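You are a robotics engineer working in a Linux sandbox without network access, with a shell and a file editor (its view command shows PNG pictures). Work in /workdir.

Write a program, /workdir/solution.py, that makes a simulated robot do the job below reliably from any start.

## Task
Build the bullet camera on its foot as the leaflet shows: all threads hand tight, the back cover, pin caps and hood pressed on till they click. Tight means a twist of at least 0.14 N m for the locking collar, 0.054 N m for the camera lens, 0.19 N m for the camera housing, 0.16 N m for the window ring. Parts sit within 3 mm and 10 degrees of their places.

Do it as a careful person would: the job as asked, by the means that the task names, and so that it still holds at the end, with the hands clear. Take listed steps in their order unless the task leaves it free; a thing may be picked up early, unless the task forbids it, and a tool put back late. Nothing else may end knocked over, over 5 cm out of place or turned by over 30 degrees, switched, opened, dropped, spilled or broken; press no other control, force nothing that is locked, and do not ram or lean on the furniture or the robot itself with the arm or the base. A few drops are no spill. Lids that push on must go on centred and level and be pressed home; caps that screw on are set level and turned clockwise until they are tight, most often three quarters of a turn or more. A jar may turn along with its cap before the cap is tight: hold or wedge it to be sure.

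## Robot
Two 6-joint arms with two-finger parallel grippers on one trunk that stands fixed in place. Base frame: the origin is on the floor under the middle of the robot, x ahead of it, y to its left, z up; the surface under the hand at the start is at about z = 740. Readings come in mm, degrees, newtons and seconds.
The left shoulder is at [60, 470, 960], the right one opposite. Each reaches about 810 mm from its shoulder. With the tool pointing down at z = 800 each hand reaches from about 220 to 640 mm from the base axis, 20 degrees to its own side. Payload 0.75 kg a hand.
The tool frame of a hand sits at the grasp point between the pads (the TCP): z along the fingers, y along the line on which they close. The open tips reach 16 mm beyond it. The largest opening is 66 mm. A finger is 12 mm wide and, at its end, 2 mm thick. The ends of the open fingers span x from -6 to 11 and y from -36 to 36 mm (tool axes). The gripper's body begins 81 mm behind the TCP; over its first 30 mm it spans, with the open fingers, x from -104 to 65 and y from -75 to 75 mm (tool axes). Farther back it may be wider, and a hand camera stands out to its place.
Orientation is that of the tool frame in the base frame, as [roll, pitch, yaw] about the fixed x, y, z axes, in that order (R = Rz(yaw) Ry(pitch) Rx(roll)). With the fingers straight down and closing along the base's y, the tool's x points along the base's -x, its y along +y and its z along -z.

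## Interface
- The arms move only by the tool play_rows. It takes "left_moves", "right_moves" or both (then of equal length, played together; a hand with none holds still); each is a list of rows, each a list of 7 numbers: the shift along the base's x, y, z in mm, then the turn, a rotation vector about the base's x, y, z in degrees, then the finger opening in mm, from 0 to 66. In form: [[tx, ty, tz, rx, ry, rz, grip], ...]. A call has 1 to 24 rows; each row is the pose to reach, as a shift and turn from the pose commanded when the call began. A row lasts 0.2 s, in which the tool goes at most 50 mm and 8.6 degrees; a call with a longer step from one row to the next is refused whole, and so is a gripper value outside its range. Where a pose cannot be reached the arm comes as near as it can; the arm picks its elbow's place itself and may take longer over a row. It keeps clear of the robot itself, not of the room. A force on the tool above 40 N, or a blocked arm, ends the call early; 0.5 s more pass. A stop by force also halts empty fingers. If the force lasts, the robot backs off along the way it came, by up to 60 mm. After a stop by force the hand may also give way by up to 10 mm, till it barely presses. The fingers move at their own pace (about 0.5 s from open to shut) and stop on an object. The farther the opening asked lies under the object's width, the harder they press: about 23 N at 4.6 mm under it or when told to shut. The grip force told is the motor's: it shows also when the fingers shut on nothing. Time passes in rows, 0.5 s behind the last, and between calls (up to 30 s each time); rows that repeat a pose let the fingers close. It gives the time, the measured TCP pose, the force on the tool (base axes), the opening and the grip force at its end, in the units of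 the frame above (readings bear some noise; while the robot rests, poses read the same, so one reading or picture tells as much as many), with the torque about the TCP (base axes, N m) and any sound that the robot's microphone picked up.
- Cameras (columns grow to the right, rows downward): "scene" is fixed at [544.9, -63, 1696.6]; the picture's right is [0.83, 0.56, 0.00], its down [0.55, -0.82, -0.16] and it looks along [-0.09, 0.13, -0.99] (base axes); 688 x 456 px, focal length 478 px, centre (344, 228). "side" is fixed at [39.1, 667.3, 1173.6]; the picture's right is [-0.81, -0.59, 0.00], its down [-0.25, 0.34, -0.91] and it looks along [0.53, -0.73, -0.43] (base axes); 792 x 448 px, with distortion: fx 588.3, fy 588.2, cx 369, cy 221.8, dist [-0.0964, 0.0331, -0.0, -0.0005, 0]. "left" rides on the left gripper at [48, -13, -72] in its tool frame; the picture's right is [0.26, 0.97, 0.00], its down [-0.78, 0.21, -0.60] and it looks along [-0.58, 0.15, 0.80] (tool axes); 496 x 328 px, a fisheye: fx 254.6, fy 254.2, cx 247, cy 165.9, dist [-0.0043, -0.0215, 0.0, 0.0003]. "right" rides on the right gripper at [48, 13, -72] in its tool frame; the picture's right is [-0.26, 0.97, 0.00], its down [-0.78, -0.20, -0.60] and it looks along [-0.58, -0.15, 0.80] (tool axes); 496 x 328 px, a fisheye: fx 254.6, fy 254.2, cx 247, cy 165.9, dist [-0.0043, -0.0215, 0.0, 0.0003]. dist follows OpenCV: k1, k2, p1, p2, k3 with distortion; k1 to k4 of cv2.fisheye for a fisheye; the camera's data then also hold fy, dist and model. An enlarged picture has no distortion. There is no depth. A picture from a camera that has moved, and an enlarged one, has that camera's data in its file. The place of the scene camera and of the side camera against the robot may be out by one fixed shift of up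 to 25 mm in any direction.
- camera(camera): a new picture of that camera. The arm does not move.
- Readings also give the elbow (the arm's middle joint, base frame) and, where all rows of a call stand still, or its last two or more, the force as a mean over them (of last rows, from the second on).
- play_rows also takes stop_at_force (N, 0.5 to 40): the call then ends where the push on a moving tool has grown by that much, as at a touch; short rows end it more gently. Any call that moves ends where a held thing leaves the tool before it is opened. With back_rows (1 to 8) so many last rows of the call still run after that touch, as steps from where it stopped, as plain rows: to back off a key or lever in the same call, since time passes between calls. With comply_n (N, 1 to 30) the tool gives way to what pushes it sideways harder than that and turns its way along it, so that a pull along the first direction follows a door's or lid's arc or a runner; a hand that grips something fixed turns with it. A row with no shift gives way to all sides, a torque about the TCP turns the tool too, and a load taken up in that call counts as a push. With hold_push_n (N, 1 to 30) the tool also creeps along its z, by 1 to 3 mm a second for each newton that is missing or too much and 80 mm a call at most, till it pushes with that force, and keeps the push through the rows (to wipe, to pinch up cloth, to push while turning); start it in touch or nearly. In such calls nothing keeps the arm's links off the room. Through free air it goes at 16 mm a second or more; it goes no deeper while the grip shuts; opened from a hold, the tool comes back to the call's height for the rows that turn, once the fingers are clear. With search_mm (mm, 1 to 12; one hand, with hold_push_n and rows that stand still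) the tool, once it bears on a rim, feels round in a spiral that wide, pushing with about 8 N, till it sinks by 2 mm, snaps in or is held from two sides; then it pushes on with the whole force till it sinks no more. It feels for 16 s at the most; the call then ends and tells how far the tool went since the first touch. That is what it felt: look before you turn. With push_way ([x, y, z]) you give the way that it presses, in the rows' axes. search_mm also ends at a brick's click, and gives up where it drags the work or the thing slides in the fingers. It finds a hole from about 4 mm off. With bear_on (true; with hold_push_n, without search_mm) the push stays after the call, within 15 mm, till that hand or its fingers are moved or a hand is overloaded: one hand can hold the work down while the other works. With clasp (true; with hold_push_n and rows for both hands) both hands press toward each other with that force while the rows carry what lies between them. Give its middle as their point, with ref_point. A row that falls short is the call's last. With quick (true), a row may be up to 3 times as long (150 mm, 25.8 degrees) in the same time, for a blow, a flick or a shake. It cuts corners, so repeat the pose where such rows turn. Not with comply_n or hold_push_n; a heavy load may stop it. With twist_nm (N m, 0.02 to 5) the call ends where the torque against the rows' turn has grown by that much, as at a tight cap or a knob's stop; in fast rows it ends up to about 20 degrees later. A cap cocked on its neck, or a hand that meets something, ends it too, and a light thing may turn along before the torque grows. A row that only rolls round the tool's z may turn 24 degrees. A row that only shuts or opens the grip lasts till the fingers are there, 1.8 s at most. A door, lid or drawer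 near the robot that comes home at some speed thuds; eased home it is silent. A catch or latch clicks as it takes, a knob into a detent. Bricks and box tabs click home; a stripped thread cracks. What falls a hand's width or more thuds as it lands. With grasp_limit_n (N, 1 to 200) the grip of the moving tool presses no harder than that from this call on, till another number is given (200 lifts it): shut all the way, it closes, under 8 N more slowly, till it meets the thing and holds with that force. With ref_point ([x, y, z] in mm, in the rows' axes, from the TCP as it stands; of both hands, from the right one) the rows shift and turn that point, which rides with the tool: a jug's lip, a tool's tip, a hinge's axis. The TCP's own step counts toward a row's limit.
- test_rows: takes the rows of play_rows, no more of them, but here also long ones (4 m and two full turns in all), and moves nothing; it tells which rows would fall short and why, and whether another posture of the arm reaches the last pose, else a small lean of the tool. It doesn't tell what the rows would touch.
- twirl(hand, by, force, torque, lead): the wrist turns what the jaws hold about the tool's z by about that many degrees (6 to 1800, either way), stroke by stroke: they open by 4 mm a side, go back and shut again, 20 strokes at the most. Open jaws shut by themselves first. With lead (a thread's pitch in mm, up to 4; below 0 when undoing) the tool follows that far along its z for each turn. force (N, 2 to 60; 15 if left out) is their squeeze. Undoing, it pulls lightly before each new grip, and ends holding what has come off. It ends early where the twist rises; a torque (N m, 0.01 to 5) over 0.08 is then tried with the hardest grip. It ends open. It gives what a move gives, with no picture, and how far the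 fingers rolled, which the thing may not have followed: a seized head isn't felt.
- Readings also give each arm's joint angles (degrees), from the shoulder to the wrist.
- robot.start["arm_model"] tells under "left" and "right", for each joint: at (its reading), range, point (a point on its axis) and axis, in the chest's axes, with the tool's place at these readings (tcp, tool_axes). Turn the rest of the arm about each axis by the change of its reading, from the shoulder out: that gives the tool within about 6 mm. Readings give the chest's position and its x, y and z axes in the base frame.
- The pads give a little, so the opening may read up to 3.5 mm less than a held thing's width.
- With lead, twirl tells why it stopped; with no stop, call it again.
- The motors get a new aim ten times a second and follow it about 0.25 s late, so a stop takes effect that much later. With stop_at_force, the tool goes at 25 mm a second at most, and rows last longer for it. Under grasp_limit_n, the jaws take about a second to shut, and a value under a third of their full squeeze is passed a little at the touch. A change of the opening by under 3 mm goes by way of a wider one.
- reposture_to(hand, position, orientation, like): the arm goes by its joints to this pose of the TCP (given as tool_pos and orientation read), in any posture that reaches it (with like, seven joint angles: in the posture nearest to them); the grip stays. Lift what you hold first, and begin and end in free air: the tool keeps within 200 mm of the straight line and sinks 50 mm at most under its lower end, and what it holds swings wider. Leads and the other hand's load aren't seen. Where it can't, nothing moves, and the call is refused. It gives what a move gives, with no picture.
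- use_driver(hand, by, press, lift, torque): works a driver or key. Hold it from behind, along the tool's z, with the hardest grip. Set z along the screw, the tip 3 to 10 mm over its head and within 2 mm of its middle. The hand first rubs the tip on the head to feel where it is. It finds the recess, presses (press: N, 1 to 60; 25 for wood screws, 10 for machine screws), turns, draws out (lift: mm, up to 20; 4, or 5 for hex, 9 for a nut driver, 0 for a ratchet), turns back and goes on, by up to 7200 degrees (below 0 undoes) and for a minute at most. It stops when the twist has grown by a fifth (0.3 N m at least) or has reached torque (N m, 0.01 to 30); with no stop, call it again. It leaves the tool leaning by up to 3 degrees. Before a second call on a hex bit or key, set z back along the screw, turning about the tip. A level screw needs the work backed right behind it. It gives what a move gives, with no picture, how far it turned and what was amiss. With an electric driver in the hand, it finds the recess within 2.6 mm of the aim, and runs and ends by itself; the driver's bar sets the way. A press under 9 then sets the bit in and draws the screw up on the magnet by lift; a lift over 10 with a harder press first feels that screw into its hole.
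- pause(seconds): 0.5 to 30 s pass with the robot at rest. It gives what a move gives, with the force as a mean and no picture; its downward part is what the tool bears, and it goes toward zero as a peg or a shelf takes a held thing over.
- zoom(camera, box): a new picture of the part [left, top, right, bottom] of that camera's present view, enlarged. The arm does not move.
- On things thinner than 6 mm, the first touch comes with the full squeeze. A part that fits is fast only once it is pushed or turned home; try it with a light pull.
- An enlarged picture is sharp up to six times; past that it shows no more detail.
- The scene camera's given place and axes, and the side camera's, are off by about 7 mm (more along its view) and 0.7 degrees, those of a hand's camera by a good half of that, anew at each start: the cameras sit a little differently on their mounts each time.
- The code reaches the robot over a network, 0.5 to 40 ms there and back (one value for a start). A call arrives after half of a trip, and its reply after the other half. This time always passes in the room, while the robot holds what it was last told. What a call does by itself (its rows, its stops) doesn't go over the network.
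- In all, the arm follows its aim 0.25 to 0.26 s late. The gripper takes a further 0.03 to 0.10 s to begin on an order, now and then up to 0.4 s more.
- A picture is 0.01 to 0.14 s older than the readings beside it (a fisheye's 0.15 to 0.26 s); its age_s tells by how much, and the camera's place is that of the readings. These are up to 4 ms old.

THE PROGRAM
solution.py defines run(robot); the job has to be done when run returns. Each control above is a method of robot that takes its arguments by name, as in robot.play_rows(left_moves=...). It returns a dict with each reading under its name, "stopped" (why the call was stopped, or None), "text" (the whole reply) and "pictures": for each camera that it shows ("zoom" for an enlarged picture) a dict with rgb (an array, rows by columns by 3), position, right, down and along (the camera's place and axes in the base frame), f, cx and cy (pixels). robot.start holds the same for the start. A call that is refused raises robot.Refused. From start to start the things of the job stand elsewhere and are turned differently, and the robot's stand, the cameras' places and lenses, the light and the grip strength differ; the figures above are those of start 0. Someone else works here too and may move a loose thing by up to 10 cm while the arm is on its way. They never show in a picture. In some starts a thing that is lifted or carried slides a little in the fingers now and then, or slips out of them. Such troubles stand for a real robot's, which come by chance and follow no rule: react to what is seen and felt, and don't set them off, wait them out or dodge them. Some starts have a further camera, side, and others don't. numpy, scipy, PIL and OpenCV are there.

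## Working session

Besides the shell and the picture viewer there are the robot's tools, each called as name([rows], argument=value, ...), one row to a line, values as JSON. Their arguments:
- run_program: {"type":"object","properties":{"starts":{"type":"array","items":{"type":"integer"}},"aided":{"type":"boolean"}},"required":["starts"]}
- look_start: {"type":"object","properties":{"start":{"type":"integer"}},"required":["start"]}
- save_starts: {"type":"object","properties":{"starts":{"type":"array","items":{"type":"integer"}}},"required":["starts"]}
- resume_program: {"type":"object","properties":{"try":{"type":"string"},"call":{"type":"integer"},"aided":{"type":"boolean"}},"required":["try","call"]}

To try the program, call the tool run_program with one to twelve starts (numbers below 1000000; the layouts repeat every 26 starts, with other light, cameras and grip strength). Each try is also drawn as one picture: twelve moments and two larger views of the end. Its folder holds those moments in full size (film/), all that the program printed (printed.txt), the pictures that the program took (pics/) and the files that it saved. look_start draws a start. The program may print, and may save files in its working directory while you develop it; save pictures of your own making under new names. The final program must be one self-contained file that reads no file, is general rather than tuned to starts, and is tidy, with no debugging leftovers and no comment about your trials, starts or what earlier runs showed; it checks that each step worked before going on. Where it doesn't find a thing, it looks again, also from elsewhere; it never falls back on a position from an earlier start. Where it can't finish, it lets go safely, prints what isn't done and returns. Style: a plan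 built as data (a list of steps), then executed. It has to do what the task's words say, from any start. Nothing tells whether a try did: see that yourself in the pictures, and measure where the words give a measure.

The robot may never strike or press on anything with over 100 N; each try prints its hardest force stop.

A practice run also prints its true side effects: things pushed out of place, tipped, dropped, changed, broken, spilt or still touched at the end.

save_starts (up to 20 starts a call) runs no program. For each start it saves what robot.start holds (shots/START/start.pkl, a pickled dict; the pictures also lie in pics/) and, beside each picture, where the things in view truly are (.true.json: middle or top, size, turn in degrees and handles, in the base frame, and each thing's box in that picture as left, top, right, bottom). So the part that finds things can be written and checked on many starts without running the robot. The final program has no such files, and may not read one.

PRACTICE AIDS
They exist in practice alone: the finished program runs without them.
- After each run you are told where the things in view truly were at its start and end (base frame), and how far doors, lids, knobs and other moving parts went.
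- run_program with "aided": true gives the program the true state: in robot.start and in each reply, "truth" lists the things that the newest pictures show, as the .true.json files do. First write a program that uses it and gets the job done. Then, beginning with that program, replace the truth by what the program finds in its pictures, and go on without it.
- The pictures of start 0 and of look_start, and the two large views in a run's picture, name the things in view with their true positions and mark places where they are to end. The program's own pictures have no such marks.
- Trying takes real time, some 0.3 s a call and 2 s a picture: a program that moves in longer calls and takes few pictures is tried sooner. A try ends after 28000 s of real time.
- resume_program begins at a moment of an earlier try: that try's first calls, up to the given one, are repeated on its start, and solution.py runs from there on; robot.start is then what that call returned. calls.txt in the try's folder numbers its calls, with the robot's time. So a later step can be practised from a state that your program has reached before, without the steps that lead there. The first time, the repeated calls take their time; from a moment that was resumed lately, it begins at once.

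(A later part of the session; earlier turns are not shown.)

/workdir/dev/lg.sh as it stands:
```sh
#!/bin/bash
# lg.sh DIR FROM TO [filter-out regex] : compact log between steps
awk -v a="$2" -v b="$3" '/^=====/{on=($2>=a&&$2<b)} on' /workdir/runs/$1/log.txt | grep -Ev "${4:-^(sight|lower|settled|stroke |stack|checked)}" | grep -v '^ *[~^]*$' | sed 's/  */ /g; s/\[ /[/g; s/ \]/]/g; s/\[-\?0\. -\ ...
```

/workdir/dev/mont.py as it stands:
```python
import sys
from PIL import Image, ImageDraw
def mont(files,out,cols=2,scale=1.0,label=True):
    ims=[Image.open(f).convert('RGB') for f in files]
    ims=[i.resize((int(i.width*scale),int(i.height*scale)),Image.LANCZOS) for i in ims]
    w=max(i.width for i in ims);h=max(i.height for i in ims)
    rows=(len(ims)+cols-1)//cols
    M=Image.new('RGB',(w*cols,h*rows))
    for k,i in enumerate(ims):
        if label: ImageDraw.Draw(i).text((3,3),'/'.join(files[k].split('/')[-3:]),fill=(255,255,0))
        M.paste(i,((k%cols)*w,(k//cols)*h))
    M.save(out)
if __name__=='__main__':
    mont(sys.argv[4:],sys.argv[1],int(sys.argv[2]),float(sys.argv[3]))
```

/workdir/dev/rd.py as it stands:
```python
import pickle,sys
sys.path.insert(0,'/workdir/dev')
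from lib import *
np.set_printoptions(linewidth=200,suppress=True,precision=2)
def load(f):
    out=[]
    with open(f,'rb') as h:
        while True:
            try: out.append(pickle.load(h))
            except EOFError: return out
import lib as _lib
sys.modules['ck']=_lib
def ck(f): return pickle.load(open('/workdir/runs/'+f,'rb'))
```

```bash
cd /workdir; cat dev/exp.py dev/x_f.py dev/vw.py; ls runs/044_start148 | head -30; dev/lg.sh 044_start148 1 2 '^(sight|lower|settled|stroke |checked)' | head -60
```

```text
# ---- dev helpers
import pickle,sys,time,traceback
np.set_printoptions(linewidth=200,suppress=True,precision=2)
G={}
NAME={'sealing ring':'seal','power board':'power','sensor board':'sensor','infrared board':'infrared','short spacer':'spacer','locking collar':'collar','back cover':'cover','camera lens':'lens','pin cap':'cap','camera housing':'housing','window ring':'window','sun hood':'hood'}
def log(*a):
    with open('log.txt','a') as f: print(*[round(float(x),2) if isinstance(x,float) else x for x in a],file=f)
_n=[0]
def snap(view,items,name='',others=()):
    im=np.ascontiguousarray(view.rgb.copy())
    for k,(s,T) in enumerate(items):
        p,t,g=view.edges_of(s,T,[o for j,o in enumerate(items) if j!=k]+list(others))
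        if not len(p): continue
        u,n=view.normals(apply(T,p),t@T[:3,:3].T); o,c=view.offsets(u,n,2)
        for q,oo,cc in zip(u,o,c):
            cv2.circle(im,(int(round(q[0]*8)),int(round(q[1]*8))),5,(0,255,0) if cc>0 and abs(oo)<1.3 else (255,0,255),-1,cv2.LINE_AA,3)
    if not hasattr(view,'num'):
        _n[0]+=1; view.num=_n[0]; view.name=name
        with open('views.pkl','ab') as f: pickle.dump((_n[0],name,dict(view.lens,rgb=cv2.imencode('.jpg',view.rgb,[1,97])[1]),view.T,getattr(view,'q',None),getattr(view,'width',None),[T for s,T in view.screens],[(p.kind,p.T,p.fitted) for p in G['b'].parts] if 'b' in G else []),f)
    cv2.imwrite(f'v{view.num:03d}_{view.name}.jpg',im[...,::-1],[1,90])
    return view.num
def truth_of(reply,K):
    out=[]
    for t in reply.get('truth',[]):
        if t['name'] in NAME:
            n=NAME[t['name']]; out.append((n,pose(np.array(t['centre'])-K-UP*t['size'][2]/2)@turn(z=t['yaw']+90),t['tilt']))
    return out
def tru(kind,near):
    b=G['b']
    if b.K is None: return ''
    L=[(norm(T[:3,3]-near),'%.0f %.0f %.1f y%.0f t%d'%(*T[:3,3],yaw_of(T),t)) for n,T,t in truth_of({'truth':b.robot.truths},b.K) if n==kind]
    return 'TRUE '+min(L)[1] if L else ''
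def dbg(tag,*a):
    b=G.get('b')
    if a and isinstance(a[-1],list) and a[-1] and isinstance(a[-1][0],View):
        what,f,T,views=a; shape=SHAPES[what] if isinstance(what,str) else what; ns=[]
        for view,sh in zip(views,f.shifts):
            view.items=getattr(view,'items',[])+[(shape,f.T if tag=='stack' else pose(sh)@f.T)]; ns.append(snap(view,view.items,tag))
        log(f'{tag} v{ns[0]}',what if isinstance(what,str) else '','%.2f/%d'%(f.share,f.count),gap(T,f.T).round(1),'at',f.T[:3,3].round(1),'tilt %.1f'%angle(f.T[:3,2],UP),tru(what,f.T[:3,3]) if isinstance(what,str) else f.shifts[-1].round(1))
    elif tag=='plan':
        l=a[0]; G_=inv(l.part.T)@l.tool; log('plan',l.part.kind,l.part.middle.round(),'tilt %.0f'%angle(l.part.T[:3,2],UP),'cost %.1f'%l.cost,l.arm.hand,'lean %.0f grasp %.0f'%(angle(l.tool[:3,2],-UP),angle(G_[:3,2],-UP)*np.sign(-G_[2,0])),'w',l.width,l.opening,'LAST' if l.last else 'to %s t%.0f'%(l.goal[:3,3].round(),angle(l.goal[:3,2],UP)),'t',b.robot.last.get('time'))
    elif tag=='found':
        for p in a: log('found',p.kind,'q%.2f'%p.quality,p.middle.round(),'t%.0f y%.0f'%(angle(p.T[:3,2],UP),yaw_of(p.T)),tru(p.kind,p.T[:3,3]))
    else: log(tag,*[tru(x.kind,x.T[:3,3]) if isinstance(x,Part) else x for x in a])
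def kit_origin(robot):
    if 'truth' not in robot.start: return None
    return np.array([t for t in robot.start['truth'] if t['name']=='sensor board'][0]['centre'])-[395,255,763]+[530,20,750.]
def lean(r): return {**{k:v for k,v in r.items() if k not in('pictures','text')},'pictures':{c:{k:v for k,v in p.items() if k!='rgb'} for c,p in (r.get('pictures') or {}).items()}}
class Spy:
    def __init__(s,robot): s.r=robot; s.start=s.last=robot.start; s.Refused=robot.Refused; s.n=0; s.truths=list(robot.start.get('truth',[])); pickle.dump(lean(robot.start),open('start.pkl','wb'))
    def __getattr__(s,name):
        def call(**kw):
            r=getattr(s.r,name)(**kw); s.n+=1; s.last={**s.last,**r}
            if r.get('truth'):
                new=r['truth']; many=('short spacer','pin cap')
                s.truths=new+[t for t in s.truths if not any(u['name']==t['name'] and (t['name'] not in many or norm(np.subtract(u['centre'],t['centre']))<6) for u in new)][:40]
            if r.get('heard'): log('HEARD',r['heard'])
            if r.get('stopped'): log('STOPPED',r['stopped'])
            with open('calls.pkl','ab') as f: pickle.dump((s.n,name,kw,lean(r)),f)
            return r
        return call
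def _ck():
    import types
    m=types.ModuleType('ck'); sys.modules['ck']=m
    for n,c in list(globals().items()):
        if isinstance(c,type) and c.__module__ in(__name__,'ck'):
            c.__module__='ck'; setattr(m,n,c)
def save(b,tag):
    _ck(); r=b.robot; b.calls=r.n; b.robot=None
    for a in b.arms: a.robot=None
    pickle.dump(b,open(f'ck_{tag}.pkl','wb')); b.robot=r
    for a in b.arms: a.robot=r
    log('CHECKPOINT',tag,'call',r.n,'t',r.last.get('time'))
def restore(robot,f):
    _ck(); b=pickle.load(open('/workdir/runs/'+f,'rb')); b.robot=robot; robot.n=getattr(b,'calls',0); G['b']=b
    for a in b.arms: a.robot=robot
    b.site=getattr(b,'site',pose())
    return b
def run(robot):
    try: run2(Spy(robot))
    except Exception: log(traceback.format_exc())
import os,resource
START=int(os.getcwd().split('start')[-1])
SUB={}; DEFAULT=range(16)
def run2(robot):
    b=Builder(robot); b.robot=robot; G['b']=b; b.K=kit_origin(robot); t0=time.time(); i=0
    def stamp(*a): log('=====',*a,'t',robot.last.get('time'),'call',robot.n,'cpu %.0f real %.0f rss %d'%(time.process_time(),time.time()-t0,resource.getrusage(0).ru_maxrss/1000))
    try:
        stamp(-1,'survey'); b.take_stock(); log('missing',b.missing())
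        for i in SUB.get(START,DEFAULT):
            stamp(i,PLAN[i].kind); carry_out(b,PLAN[i])
        log('DONE')
    except Trouble as e: log('GAVE UP',e)
    leave(b,PLAN[i]); stamp(99,'end')
import sys; sys.path.insert(0,'/workdir/dev')
from rd import *
import lib
lib.dbg=lambda *a:None
def views(d):
    out={}
    for n,name,lens,T,q,w,screens,parts in load(f'/workdir/runs/{d}/views.pkl'):
        out[n]=(name,lens,T,q,w,screens,parts)
    return out
def mk(v):
    name,lens,T,q,w,screens,parts=v
    pic=dict(lens,rgb=cv2.imdecode(lens['rgb'],1)); V=View(pic,T,[(gripper_shape(round(w),0.6),screens[0])] if screens else []); V.q=q
    return V,[Part(*p) for p in parts]
calls.pkl
calls.txt
film
film.png
log.txt
pics
printed.txt
solution.py
start.pkl
v001_inspected.jpg
v002_inspected.jpg
v003_inspected.jpg
v004_inspected.jpg
v005_inspected.jpg
v006_inspected.jpg
v007_inspected.jpg
v008_inspected.jpg
v009_inspected.jpg
v010_inspected.jpg
v011_inspected.jpg
v012_inspected.jpg
v013_seen.jpg
v014_held.jpg
v015_seen.jpg
v016_inspected.jpg
v017_inspected.jpg
v018_seen.jpg
v019_stack.jpg
v020_stack.jpg
v021_stack.jpg
===== 1 cover t 459.1 call 318 cpu 70 real 640 rss 260
plan cover [-97. 318. 28.] tilt 0 cost 7.7 left lean 45 grasp 45 w 49.4 62.0 LAST t 459.1
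seen v35 cover 0.90/0 [0.7 -0.6 0.8 0.7 0.2 -0.2] at [-96.3 317.7 -9.] tilt 0.8 TRUE -97 318 -10.0 y173 t0
closed 47.1 [2.15 0.87 0.54]
stack v36 0.81/549 [0.3 0.9 -0. -0. 0.1 0.1] at [0.4 0.5 30.] tilt 0.1 [-1.4 -1. 1.2]
held v36 cover 0.46/589 [1.4 -2.3 0. 3.4 1.2 0.1] at [-0.9 -0.4 49.4] tilt 4.2 TRUE -1 -3 50.0 y7 t5
stack v38 0.84/587 [0. -0.2 -0.2 0.1 0.1 0.1] at [0.3 0.2 29.8] tilt 0.1 [-1.9 -1.1 1.4]
held v38 cover 0.58/587 [-1.1 0.5 0.1 0.2 0.1 0.7] at [2.1 3.7 50.8] tilt 0.1 TRUE 2 3 51.0 y8 t0
stack v40 0.80/511 [-0. 0.4 -0.3 -0.1 -0. 1.4] at [0.2 0.6 29.7] tilt 0.1 [-1.8 -1.2 1.6]
held v40 cover 0.64/476 [-0.4 0.9 0. 1.3 0.5 0.9] at [-0.1 0.8 39.9] tilt 1.6 TRUE 0 -1 40.0 y8 t2
inserted [-0.36 0.18 14.2 1.59 0.51 0.38]
unsettled [-0.75 -0.13 -0.67]
stack v42 0.81/515 [0.4 -0.6 -0.3 -0.1 0. 0.5] at [0.6 0. 29.7] tilt 0.1 [-1.3 -1. 1.3]
held v42 cover 0.65/485 [0. -0. 0.3 -0.3 -0.1 0.9] at [0.5 -0.1 39.8] tilt 0.3 TRUE 0 0 40.0 y9 t0
inserted [-0.12 -0.16 14.15 -0.09 -0.27 1.51]
unsettled [-0.39 -0.54 -0.78]
stack v44 0.80/513 [0.1 -0.1 -0.6 0. 0. 0.1] at [0.7 -0.1 29.4] tilt 0.0 [-1.1 -0.9 1.4]
held v44 cover 0.64/458 [-0.3 0.4 -0.1 0.8 0.4 1.4] at [0.6 -0.4 39.5] tilt 0.9 TRUE 0 0 40.0 y9 t1
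inserted [-0.1 -0.28 14.09 -0.43 -0.82 2.53]
unsettled [-0.06 -1.34 -0.86]
stack v46 0.76/502 [-0.7 0.2 -0.4 -0.1 0.1 -0.8] at [0. 0.1 29.6] tilt 0.1 [-1.2 -0.9 1.6]
held v46 cover 0.64/589 [3. -7.5 0.7 -11.1 -3.8 2.5] at [0.2 -0.5 38.8] tilt 10.2 TRUE -1 6 39.0 y7 t10
TROUBLE the cover has turned too far in the fingers 
stack v48 0.70/491 [-0.1 -0.6 0.4 -0.2 0.1 0.1] at [-0.1 -0.5 30.4] tilt 0.2 [-0.5 1. 0.1]
placed v48 cover 0.28/630 [0.1 0.7 -2.4 -1.7 1.1 0.9] at [0.1 -0.5 36.5] tilt 11.6 TRUE 0 9 35.0 y0 t15
inspected v50 spacer 0.74/0 at [133.8 -32.6 -5.2] tilt 91.3 TRUE 137 -30 -11.5 y36 t90
found housing q0.74 [67. 109. 27.] t0 y-0 TRUE 68 110 0.0 y84 t0
found cover q0.36 [156. 243. 28.] t0 y47 TRUE 0 9 35.0 y0 t15
inspected v52 housing 0.77/0 at [67.5 109.7 0.1] tilt 0.0 TRUE 68 110 0.0 y84 t0
inspected v54 cover 0.00/0 at [155.2 241.6 -9.2] tilt 12.0 TRUE 0 9 34.0 y1 t16
stack v56 0.74/353 [-0.8 -0.2 1.1 0. 0.1 0.1] at [-0.9 -0.8 31.1] tilt 0.1 [0. 2.1 -0.1]
placed v56 cover 0.89/628 [0. 0.2 0.5 -0.1 -0.3 0.1] at [-1. -0.7 28.5] tilt 0.3 TRUE 0 0 27.0 y0 t0
stack v58 0.76/331 [0.5 0.1 1.2 0. 0.1 0.1] at [-0.5 -0.7 31.2] tilt 0.1 [-0.3 1.7 -0.3]
placed v58 cover 0.90/628 [-0. -0. 1.2 0. 0.1 -0.1] at [-0.6 -0.5 28.5] tilt 0.3 TRUE 0 0 27.0 y0 t0
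stack v60 0.78/222 [0.3 1.1 0.3 0.3 0.1 0.] at [-0.3 0.5 30.3] tilt 0.3 [-1. 1.3 1.1]
placed v60 cover 0.84/529 [0.1 -0.1 0.2 0.1 0.1 0.2] at [-0.3 0.7 27.5] tilt 0.2 TRUE 0 0 27.0 y0 t0
HEARD snap
press 3 [0.32 0.27 -0.55] [8.6 8.7 7.] ['snap']
stack v62 0.80/178 [1. -0.5 0.9 -0.5 0. -0.1] at [0.6 0.1 30.9] tilt 0.5 [-0.7 1.3 2.3]
placed v62 cover 0.74/555 [0.1 0.3 0.2 -1.4 -0.4 -0.3] at [0.7 0.3 27.5] tilt 1.8 TRUE 0 1 29.0 y0 t1
```

```bash
cd /workdir; cat src/d_vision.py src/a_maths.py
```

```text
# ---------------------------------------------------------------- fitting shapes to pictures

def camera_pose(picture):
    U, _, V = np.linalg.svd(np.array([picture[k] for k in ("right", "down", "along")]).T)
    return pose(picture["position"], U @ V)


def project(lens, points):
    """Pixels of points that are given in the camera's frame."""
    x, y, z = np.moveaxis(points, -1, 0)
    if lens.get("model") == "fisheye":
        r = np.hypot(x, y) + 1e-9
        a = np.arctan2(r, z)
        scale = a * (1 + sum(k * a ** (2 * i + 2) for i, k in enumerate(lens["dist"]))) / r
    else:
        scale = 1 / np.maximum(z, 1e-3)
    return np.stack([lens["f"] * x * scale + lens["cx"],
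                     lens.get("fy", lens["f"]) * y * scale + lens["cy"]], -1) - PIXEL_CENTRE


PIXEL_CENTRE, FINE = 0.5, 64                # pictures are kept as whole numbers, in steps of 1 / FINE
PALETTE = {
    "mat": [(105, 155, 183), (68, 106, 130)], "wood": [(185, 147, 104), (125, 96, 64)],
    "white": [(235, 230, 215), (150, 146, 135), (150, 168, 175)], "dark": [(35, 37, 38), (72, 74, 74), (58, 72, 84)],
    "yellow": [(220, 195, 70), (140, 115, 30)], "orange": [(220, 130, 70), (150, 80, 40)],
    "red": [(160, 60, 62), (200, 125, 130)], "green": [(60, 130, 70), (120, 165, 120)],
    "blue": [(50, 70, 150), (120, 128, 195)],
}
COLOURS = list(PALETTE)


def tint(rgb):
    r, g, b = np.moveaxis(np.log(rgb, dtype=np.float32), -1, 0)
    return np.stack([r - b, 2.5 * g - 1.25 * (r + b), 0.5 * g], -1)


def colour_map(rgb):
    """For each pixel, the index of the nearest colour of the palette, with the mat as the light's gauge."""
    rgb = cv2.GaussianBlur(rgb + np.float32(10), (0, 0), 0.7)
    r, g, b = np.moveaxis(rgb, -1, 0)
    mat = rgb[(b > 1.4 * r) & (b > 1.05 * g) & (g > 1.2 * r) & (b > 110)]
    if len(mat) > 3000:
        rgb = rgb * (PALETTE["mat"][0] / np.median(mat, 0))
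    names, samples = zip(*[(i, sample) for i, name in enumerate(COLOURS) for sample in PALETTE[name]])
    colours = np.take(np.uint8(names), cdist(tint(rgb).reshape(-1, 3), tint(samples)).argmin(1)).reshape(r.shape)
    fringes = cv2.morphologyEx(np.uint8(colours == COLOURS.index("white")), cv2.MORPH_TOPHAT, np.ones((4, 4)))
    return np.where(fringes, COLOURS.index("mat"), colours)


class View:
    """A picture, the pose of its camera, and the shapes (with poses) that may hide things in it."""

    def __init__(self, picture, T, screens=()):
        self.lens = {k: v for k, v in picture.items() if k != "rgb"}
        self.rgb = picture["rgb"]
        self.T = T
        self.screens = list(screens)
        self.slop = 0.001, 0.001            # how far the camera may be off, across and along the line of sight
        self.image = np.int16(cv2.GaussianBlur(np.sqrt(self.rgb.astype(np.float32) + 20) * 20, (0, 0), 0.7) * FINE)
        self.fields = {}

    def colours(self):
        return colour_map(self.rgb)

    def pixels(self, points):
        return project(self.lens, apply(inv(self.T), points))

    def within(self, pixels, margin=3):
        size = np.array(self.rgb.shape[1::-1])
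        lit = norm(pixels - size / 2, axis=-1) < 0.53 * size[0] if self.lens.get("model") == "fisheye" else True
        return lit & ((pixels > margin) & (pixels < size - 1 - margin)).all(-1)

    def shows(self, points):
        """Which of the points lie in the picture with no screen before them."""
        shown = self.within(self.pixels(points))
        for screen, at in self.screens:
            shown[shown] = ~screen.hides(apply(inv(at), points[shown]), apply(inv(at), self.T[:3, 3]))
        return shown

    def scale(self, point):
        """Pixels to a mm at that point."""
        return self.lens["f"] / norm(point - self.T[:3, 3])

    def sample(self, image, pixels):
        flat = pixels.reshape(len(pixels), -1, 2).astype(np.float32)
        values = cv2.remap(image, flat, None, cv2.INTER_LINEAR, borderMode=cv2.BORDER_REPLICATE)
        return np.float32(values.reshape(*pixels.shape[:-1], -1))

    def field(self, blur):
        """Edge strength by direction (as a doubled angle), spread over about blur pixels."""
        if blur not in self.fields:
            image = cv2.GaussianBlur(np.float32(self.image) / FINE, (0, 0), 0.5 * blur)
            gx, gy = (cv2.Scharr(image, -1, *d) * (np.hypot(0.5 * blur, 1.0) / 12.8) for d in ((1, 0), (0, 1)))
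            xx, yy, xy = (gx * gx).sum(2), (gy * gy).sum(2), (gx * gy).sum(2)
            total = xx + yy
            peak = cv2.dilate(total, np.ones((2 * int(1.5 * blur) + 1,) * 2, np.uint8))
            self.fields[blur] = np.int16(FINE ** 2 * np.dstack([xx - yy, 2 * xy]) / (np.sqrt(total * peak) + 14 ** 2)[..., None])
        return self.fields[blur]

    def edges_of(self, shape, T, others=()):
        """The shape's edge points that show in this picture: places, tangents (shape frame), tags."""
        eye = apply(inv(T), self.T[:3, 3])
        points, tangents, out, tags = shape.outline(eye)
        keep = np.flatnonzero(self.within(self.pixels(apply(T, points))))
        for screen, at in [(shape, T), *others, *self.screens]:
            if len(keep):
                loose = points[keep] + 0.1 * out[keep] + 0.3 * unit(eye - points[keep])
                keep = keep[~screen.hides(apply(inv(at) @ T, loose), apply(inv(at), self.T[:3, 3]))]
        return points[keep], tangents[keep], tags[keep]

    def normals(self, points, tangents):
        pixels = self.pixels(points)
        along = unit(self.pixels(points + 0.05 * tangents) - pixels)
        return pixels, along[:, ::-1] * (1, -1)

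    def offsets(self, pixels, normals, reach):
        """How far along its normal each point has an edge of the picture, and how clear that is."""
        steps = np.arange(-int(reach) - 2, int(reach) + 3, dtype=float)
        sideways = normals[:, ::-1] * (1, -1)
        grid = pixels[:, None] + steps[:, None] * normals[:, None]
        rows = [self.sample(self.image, grid + k * sideways[:, None]) / FINE for k in (-1.5, 0, 1.5)]
        profile = sum(rows) / 3
        across = norm(profile[:, 2:] - profile[:, :-2], axis=2)
        lengthwise = norm(rows[2] - rows[0], axis=2)[:, 2:-2] / 1.5
        left, mid, right = across[:, :-2], across[:, 1:-1], across[:, 2:]
        strength = np.maximum(mid - 1.2 * lengthwise, 0) * (mid >= left) * (mid > right)
        clear = strength / (strength + 14) * (strength > 4)
        best = (clear * np.exp(-1.5 * (steps[2:-2] / reach) ** 2)).argmax(1)
        pick = np.arange(len(pixels)), best
        fine = 0.5 * (left - right)[pick] / np.minimum((left - 2 * mid + right)[pick], -1e-6)
        return steps[2:-2][best] + np.clip(fine, -0.5, 0.5), clear[pick]


@dataclass
class Fit:
    T: np.ndarray
    share: float = 0.0                      # of the visible edge points, how many lie on edges
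    count: int = 0
    weight: np.ndarray = None               # information that the pictures give on a nudge of T
    shifts: np.ndarray = None               # how far the shape seems off T in each picture


def edge_scores(view, pixels, normals, shifts, blur):
    """How well the points lie on edges of the picture after each of the shifts."""
    doubled = np.c_[normals[:, 0] ** 2 - normals[:, 1] ** 2, 2 * normals[:, 0] * normals[:, 1]]
    values = (view.sample(view.field(blur), pixels[:, None] + shifts) * doubled[:, None]).sum(2) / FINE ** 2
    return np.maximum(values, -0.2).mean(0)


def best_shift(view, pixels, normals, reach):
    """The shift in the picture, of reach pixels at most, that lays the points best on edges."""
    blur = 1.5 if reach < 20 else 2.5 if reach < 45 else 4.0
    stride = max(1, len(pixels) // 160)
    pixels, normals = pixels[::stride], normals[::stride]
    ticks = np.arange(-(reach // blur), reach // blur + 1) * blur
    shifts = np.stack(np.meshgrid(ticks, ticks), -1).reshape(-1, 2)
    shifts = shifts[norm(shifts, axis=1) <= reach + 0.1]
    scores = edge_scores(view, pixels, normals, shifts, blur) - 0.04 * (norm(shifts, axis=1) / max(reach, 1)) ** 2
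    return shifts[scores.argmax()], scores.max()


def edge_equations(view, T, points, tangents, reach, search):
    """What one picture says of a nudge of T: normal equations, and how many points lie on edges."""
    points = apply(T, points)
    pixels, normals = view.normals(points, tangents @ T[:3, :3].T)
    if reach is None:
        shift, _ = best_shift(view, pixels, normals, min(90, search * view.scale(points.mean(0))))
        offsets, trust, good = normals @ shift, np.full(len(points), 0.3), 0
    else:
        offsets, clear = view.offsets(pixels, normals, reach)
        trust = clear / (1 + (offsets / (0.35 * reach)) ** 2) ** 2 / (0.5 * reach) ** 2
        good = ((clear > 0) & (np.abs(offsets) < 1.3)).sum()
    slope = ((view.pixels(points + 0.01 * np.eye(3)[:, None]) - pixels) * normals).sum(2).T * 100
    J = np.c_[slope, np.radians(np.cross(points - T[:3, 3], slope))]
    trust = trust * min(1.0, 150 / len(points)) * 2
    return J.T @ (J * trust[:, None]), J.T @ (offsets * trust), good


def fit(shape, views, T, sigma, search=0.0, others=(), prior=None, reaches=(7, 5, 4, 3, 2.5, 2, 2)):
    """Move the shape from pose T till its edges lie on those of the pictures.

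    sigma (spreads or a covariance) tells how sure the prior pose (T unless given) is along and about
    the outer axes; search is how far, in mm, the shape may lie from T across the line of sight.
    """
    prior = T if prior is None else prior
    stiff = np.linalg.inv(sigma if np.ndim(sigma) == 2 else np.diag(np.square(sigma)))
    shifts = np.zeros((len(views), 3))
    for i, reach in enumerate((None,) * (search > 0) + tuple(reaches)):
        if i < 2 or i % 3 == 0:
            edges = [view.edges_of(shape, pose(shift) @ T, others)[:2] for view, shift in zip(views, shifts)]
        weight, pull, good, count, kept = np.zeros((6, 6)), np.zeros(6), 0, 0, []
        for view, shift, (points, tangents) in zip(views, shifts, edges):
            if len(points) >= 6:
                W, p, hits = edge_equations(view, pose(shift) @ T, points, tangents, reach, search)
                along = np.outer(*[unit(T[:3, 3] - view.T[:3, 3])] * 2)
                firm = (np.eye(3) - along) / view.slop[0] ** 2 + along / view.slop[1] ** 2
                give, rest = np.linalg.inv(W[:3, :3] + firm), p[:3] - firm @ shift
                weight += W - W[:, :3] @ give @ W[:3]
                pull += p - W[:, :3] @ give @ rest
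                good, count = good + hits, count + len(points)
                kept.append((shift, give, rest, W[:3]))
        step = np.linalg.solve(weight + stiff, pull + stiff @ gap(T, prior))
        for shift, give, rest, W in kept:
            shift += give @ (rest - W @ step)
        T = nudged(T, step)
    return Fit(T, good / max(count, 1), count, weight, shifts)
"""Build the bullet camera on its foot, in the order of the leaflet.

Lengths are in mm, angles in degrees, poses are 4 x 4 matrices.
"""
import contextlib
import functools
import itertools
import re
from dataclasses import dataclass

import cv2
import numpy as np
from scipy.spatial import ConvexHull
from scipy.spatial.distance import cdist
from scipy.spatial.transform import Rotation

cv2.setNumThreads(1)


# ---------------------------------------------------------------- poses

UP = np.array([0.0, 0.0, 1.0])
norm = np.linalg.norm


def unit(v):
    v = np.asarray(v, float)
    return v / (norm(v, axis=-1, keepdims=True) + 1e-12)


def rot(vector):
    return cv2.Rodrigues(np.radians(np.asarray(vector, float)))[0]


def rotvec(R):
    return np.degrees(Rotation.from_matrix(R[:3, :3]).as_rotvec())


def pose(p=(0, 0, 0), R=None):
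    T = np.eye(4)
    T[:3, 3] = p
    if R is not None:
        T[:3, :3] = R
    return T


def turn(x=0.0, y=0.0, z=0.0):
    return pose(R=rot([x, y, z]))


def lift(z):
    return pose((0, 0, z))


def inv(T):
    return pose(-T[:3, :3].T @ T[:3, 3], T[:3, :3].T)


def apply(T, points):
    return np.asarray(points, float) @ T[:3, :3].T + T[:3, 3]


def apply_all(poses, points):
    return points @ np.swapaxes(poses[..., :3, :3], -1, -2) + poses[..., None, :3, 3]


def nudged(T, step):
    """T shifted by step[:3] and turned about its own origin by step[3:], both in outer axes."""
    return pose(T[:3, 3] + step[:3], rot(step[3:]) @ T[:3, :3])


def gap(A, B):
    """The step that nudges A into B."""
    return np.r_[B[:3, 3] - A[:3, 3], rotvec(B[:3, :3] @ A[:3, :3].T)]


def swing(a, b):
    """The shortest turn that takes direction a to direction b."""
    axis = np.cross(a, b)
    if norm(axis) < 1e-9:
        axis = np.cross(a, [0.6, 0.8, 0.0]) + np.cross(a, [0.0, 0.0, 0.1])
    return rot(unit(axis) * angle(a, b))


def angle(a, b):
    return float(np.degrees(np.arccos(np.clip(unit(a) @ unit(b), -1, 1))))


def yaw_of(T):
    return float(np.degrees(np.arctan2(T[1, 0] - T[0, 1], T[0, 0] + T[1, 1])))
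```

```bash
cd /workdir; diff -rq src /tmp/src_044; python dev/mont.py /tmp/a.png 3 0.8 runs/044_start148/v035_seen.jpg runs/044_start148/v038_*.jpg runs/044_start148/v039_*.jpg runs/044_start148/v048_*.jpg runs/044_start148/v049_*.jpg runs/044_start148/v040_*.jpg
```

```text
(no output)
```

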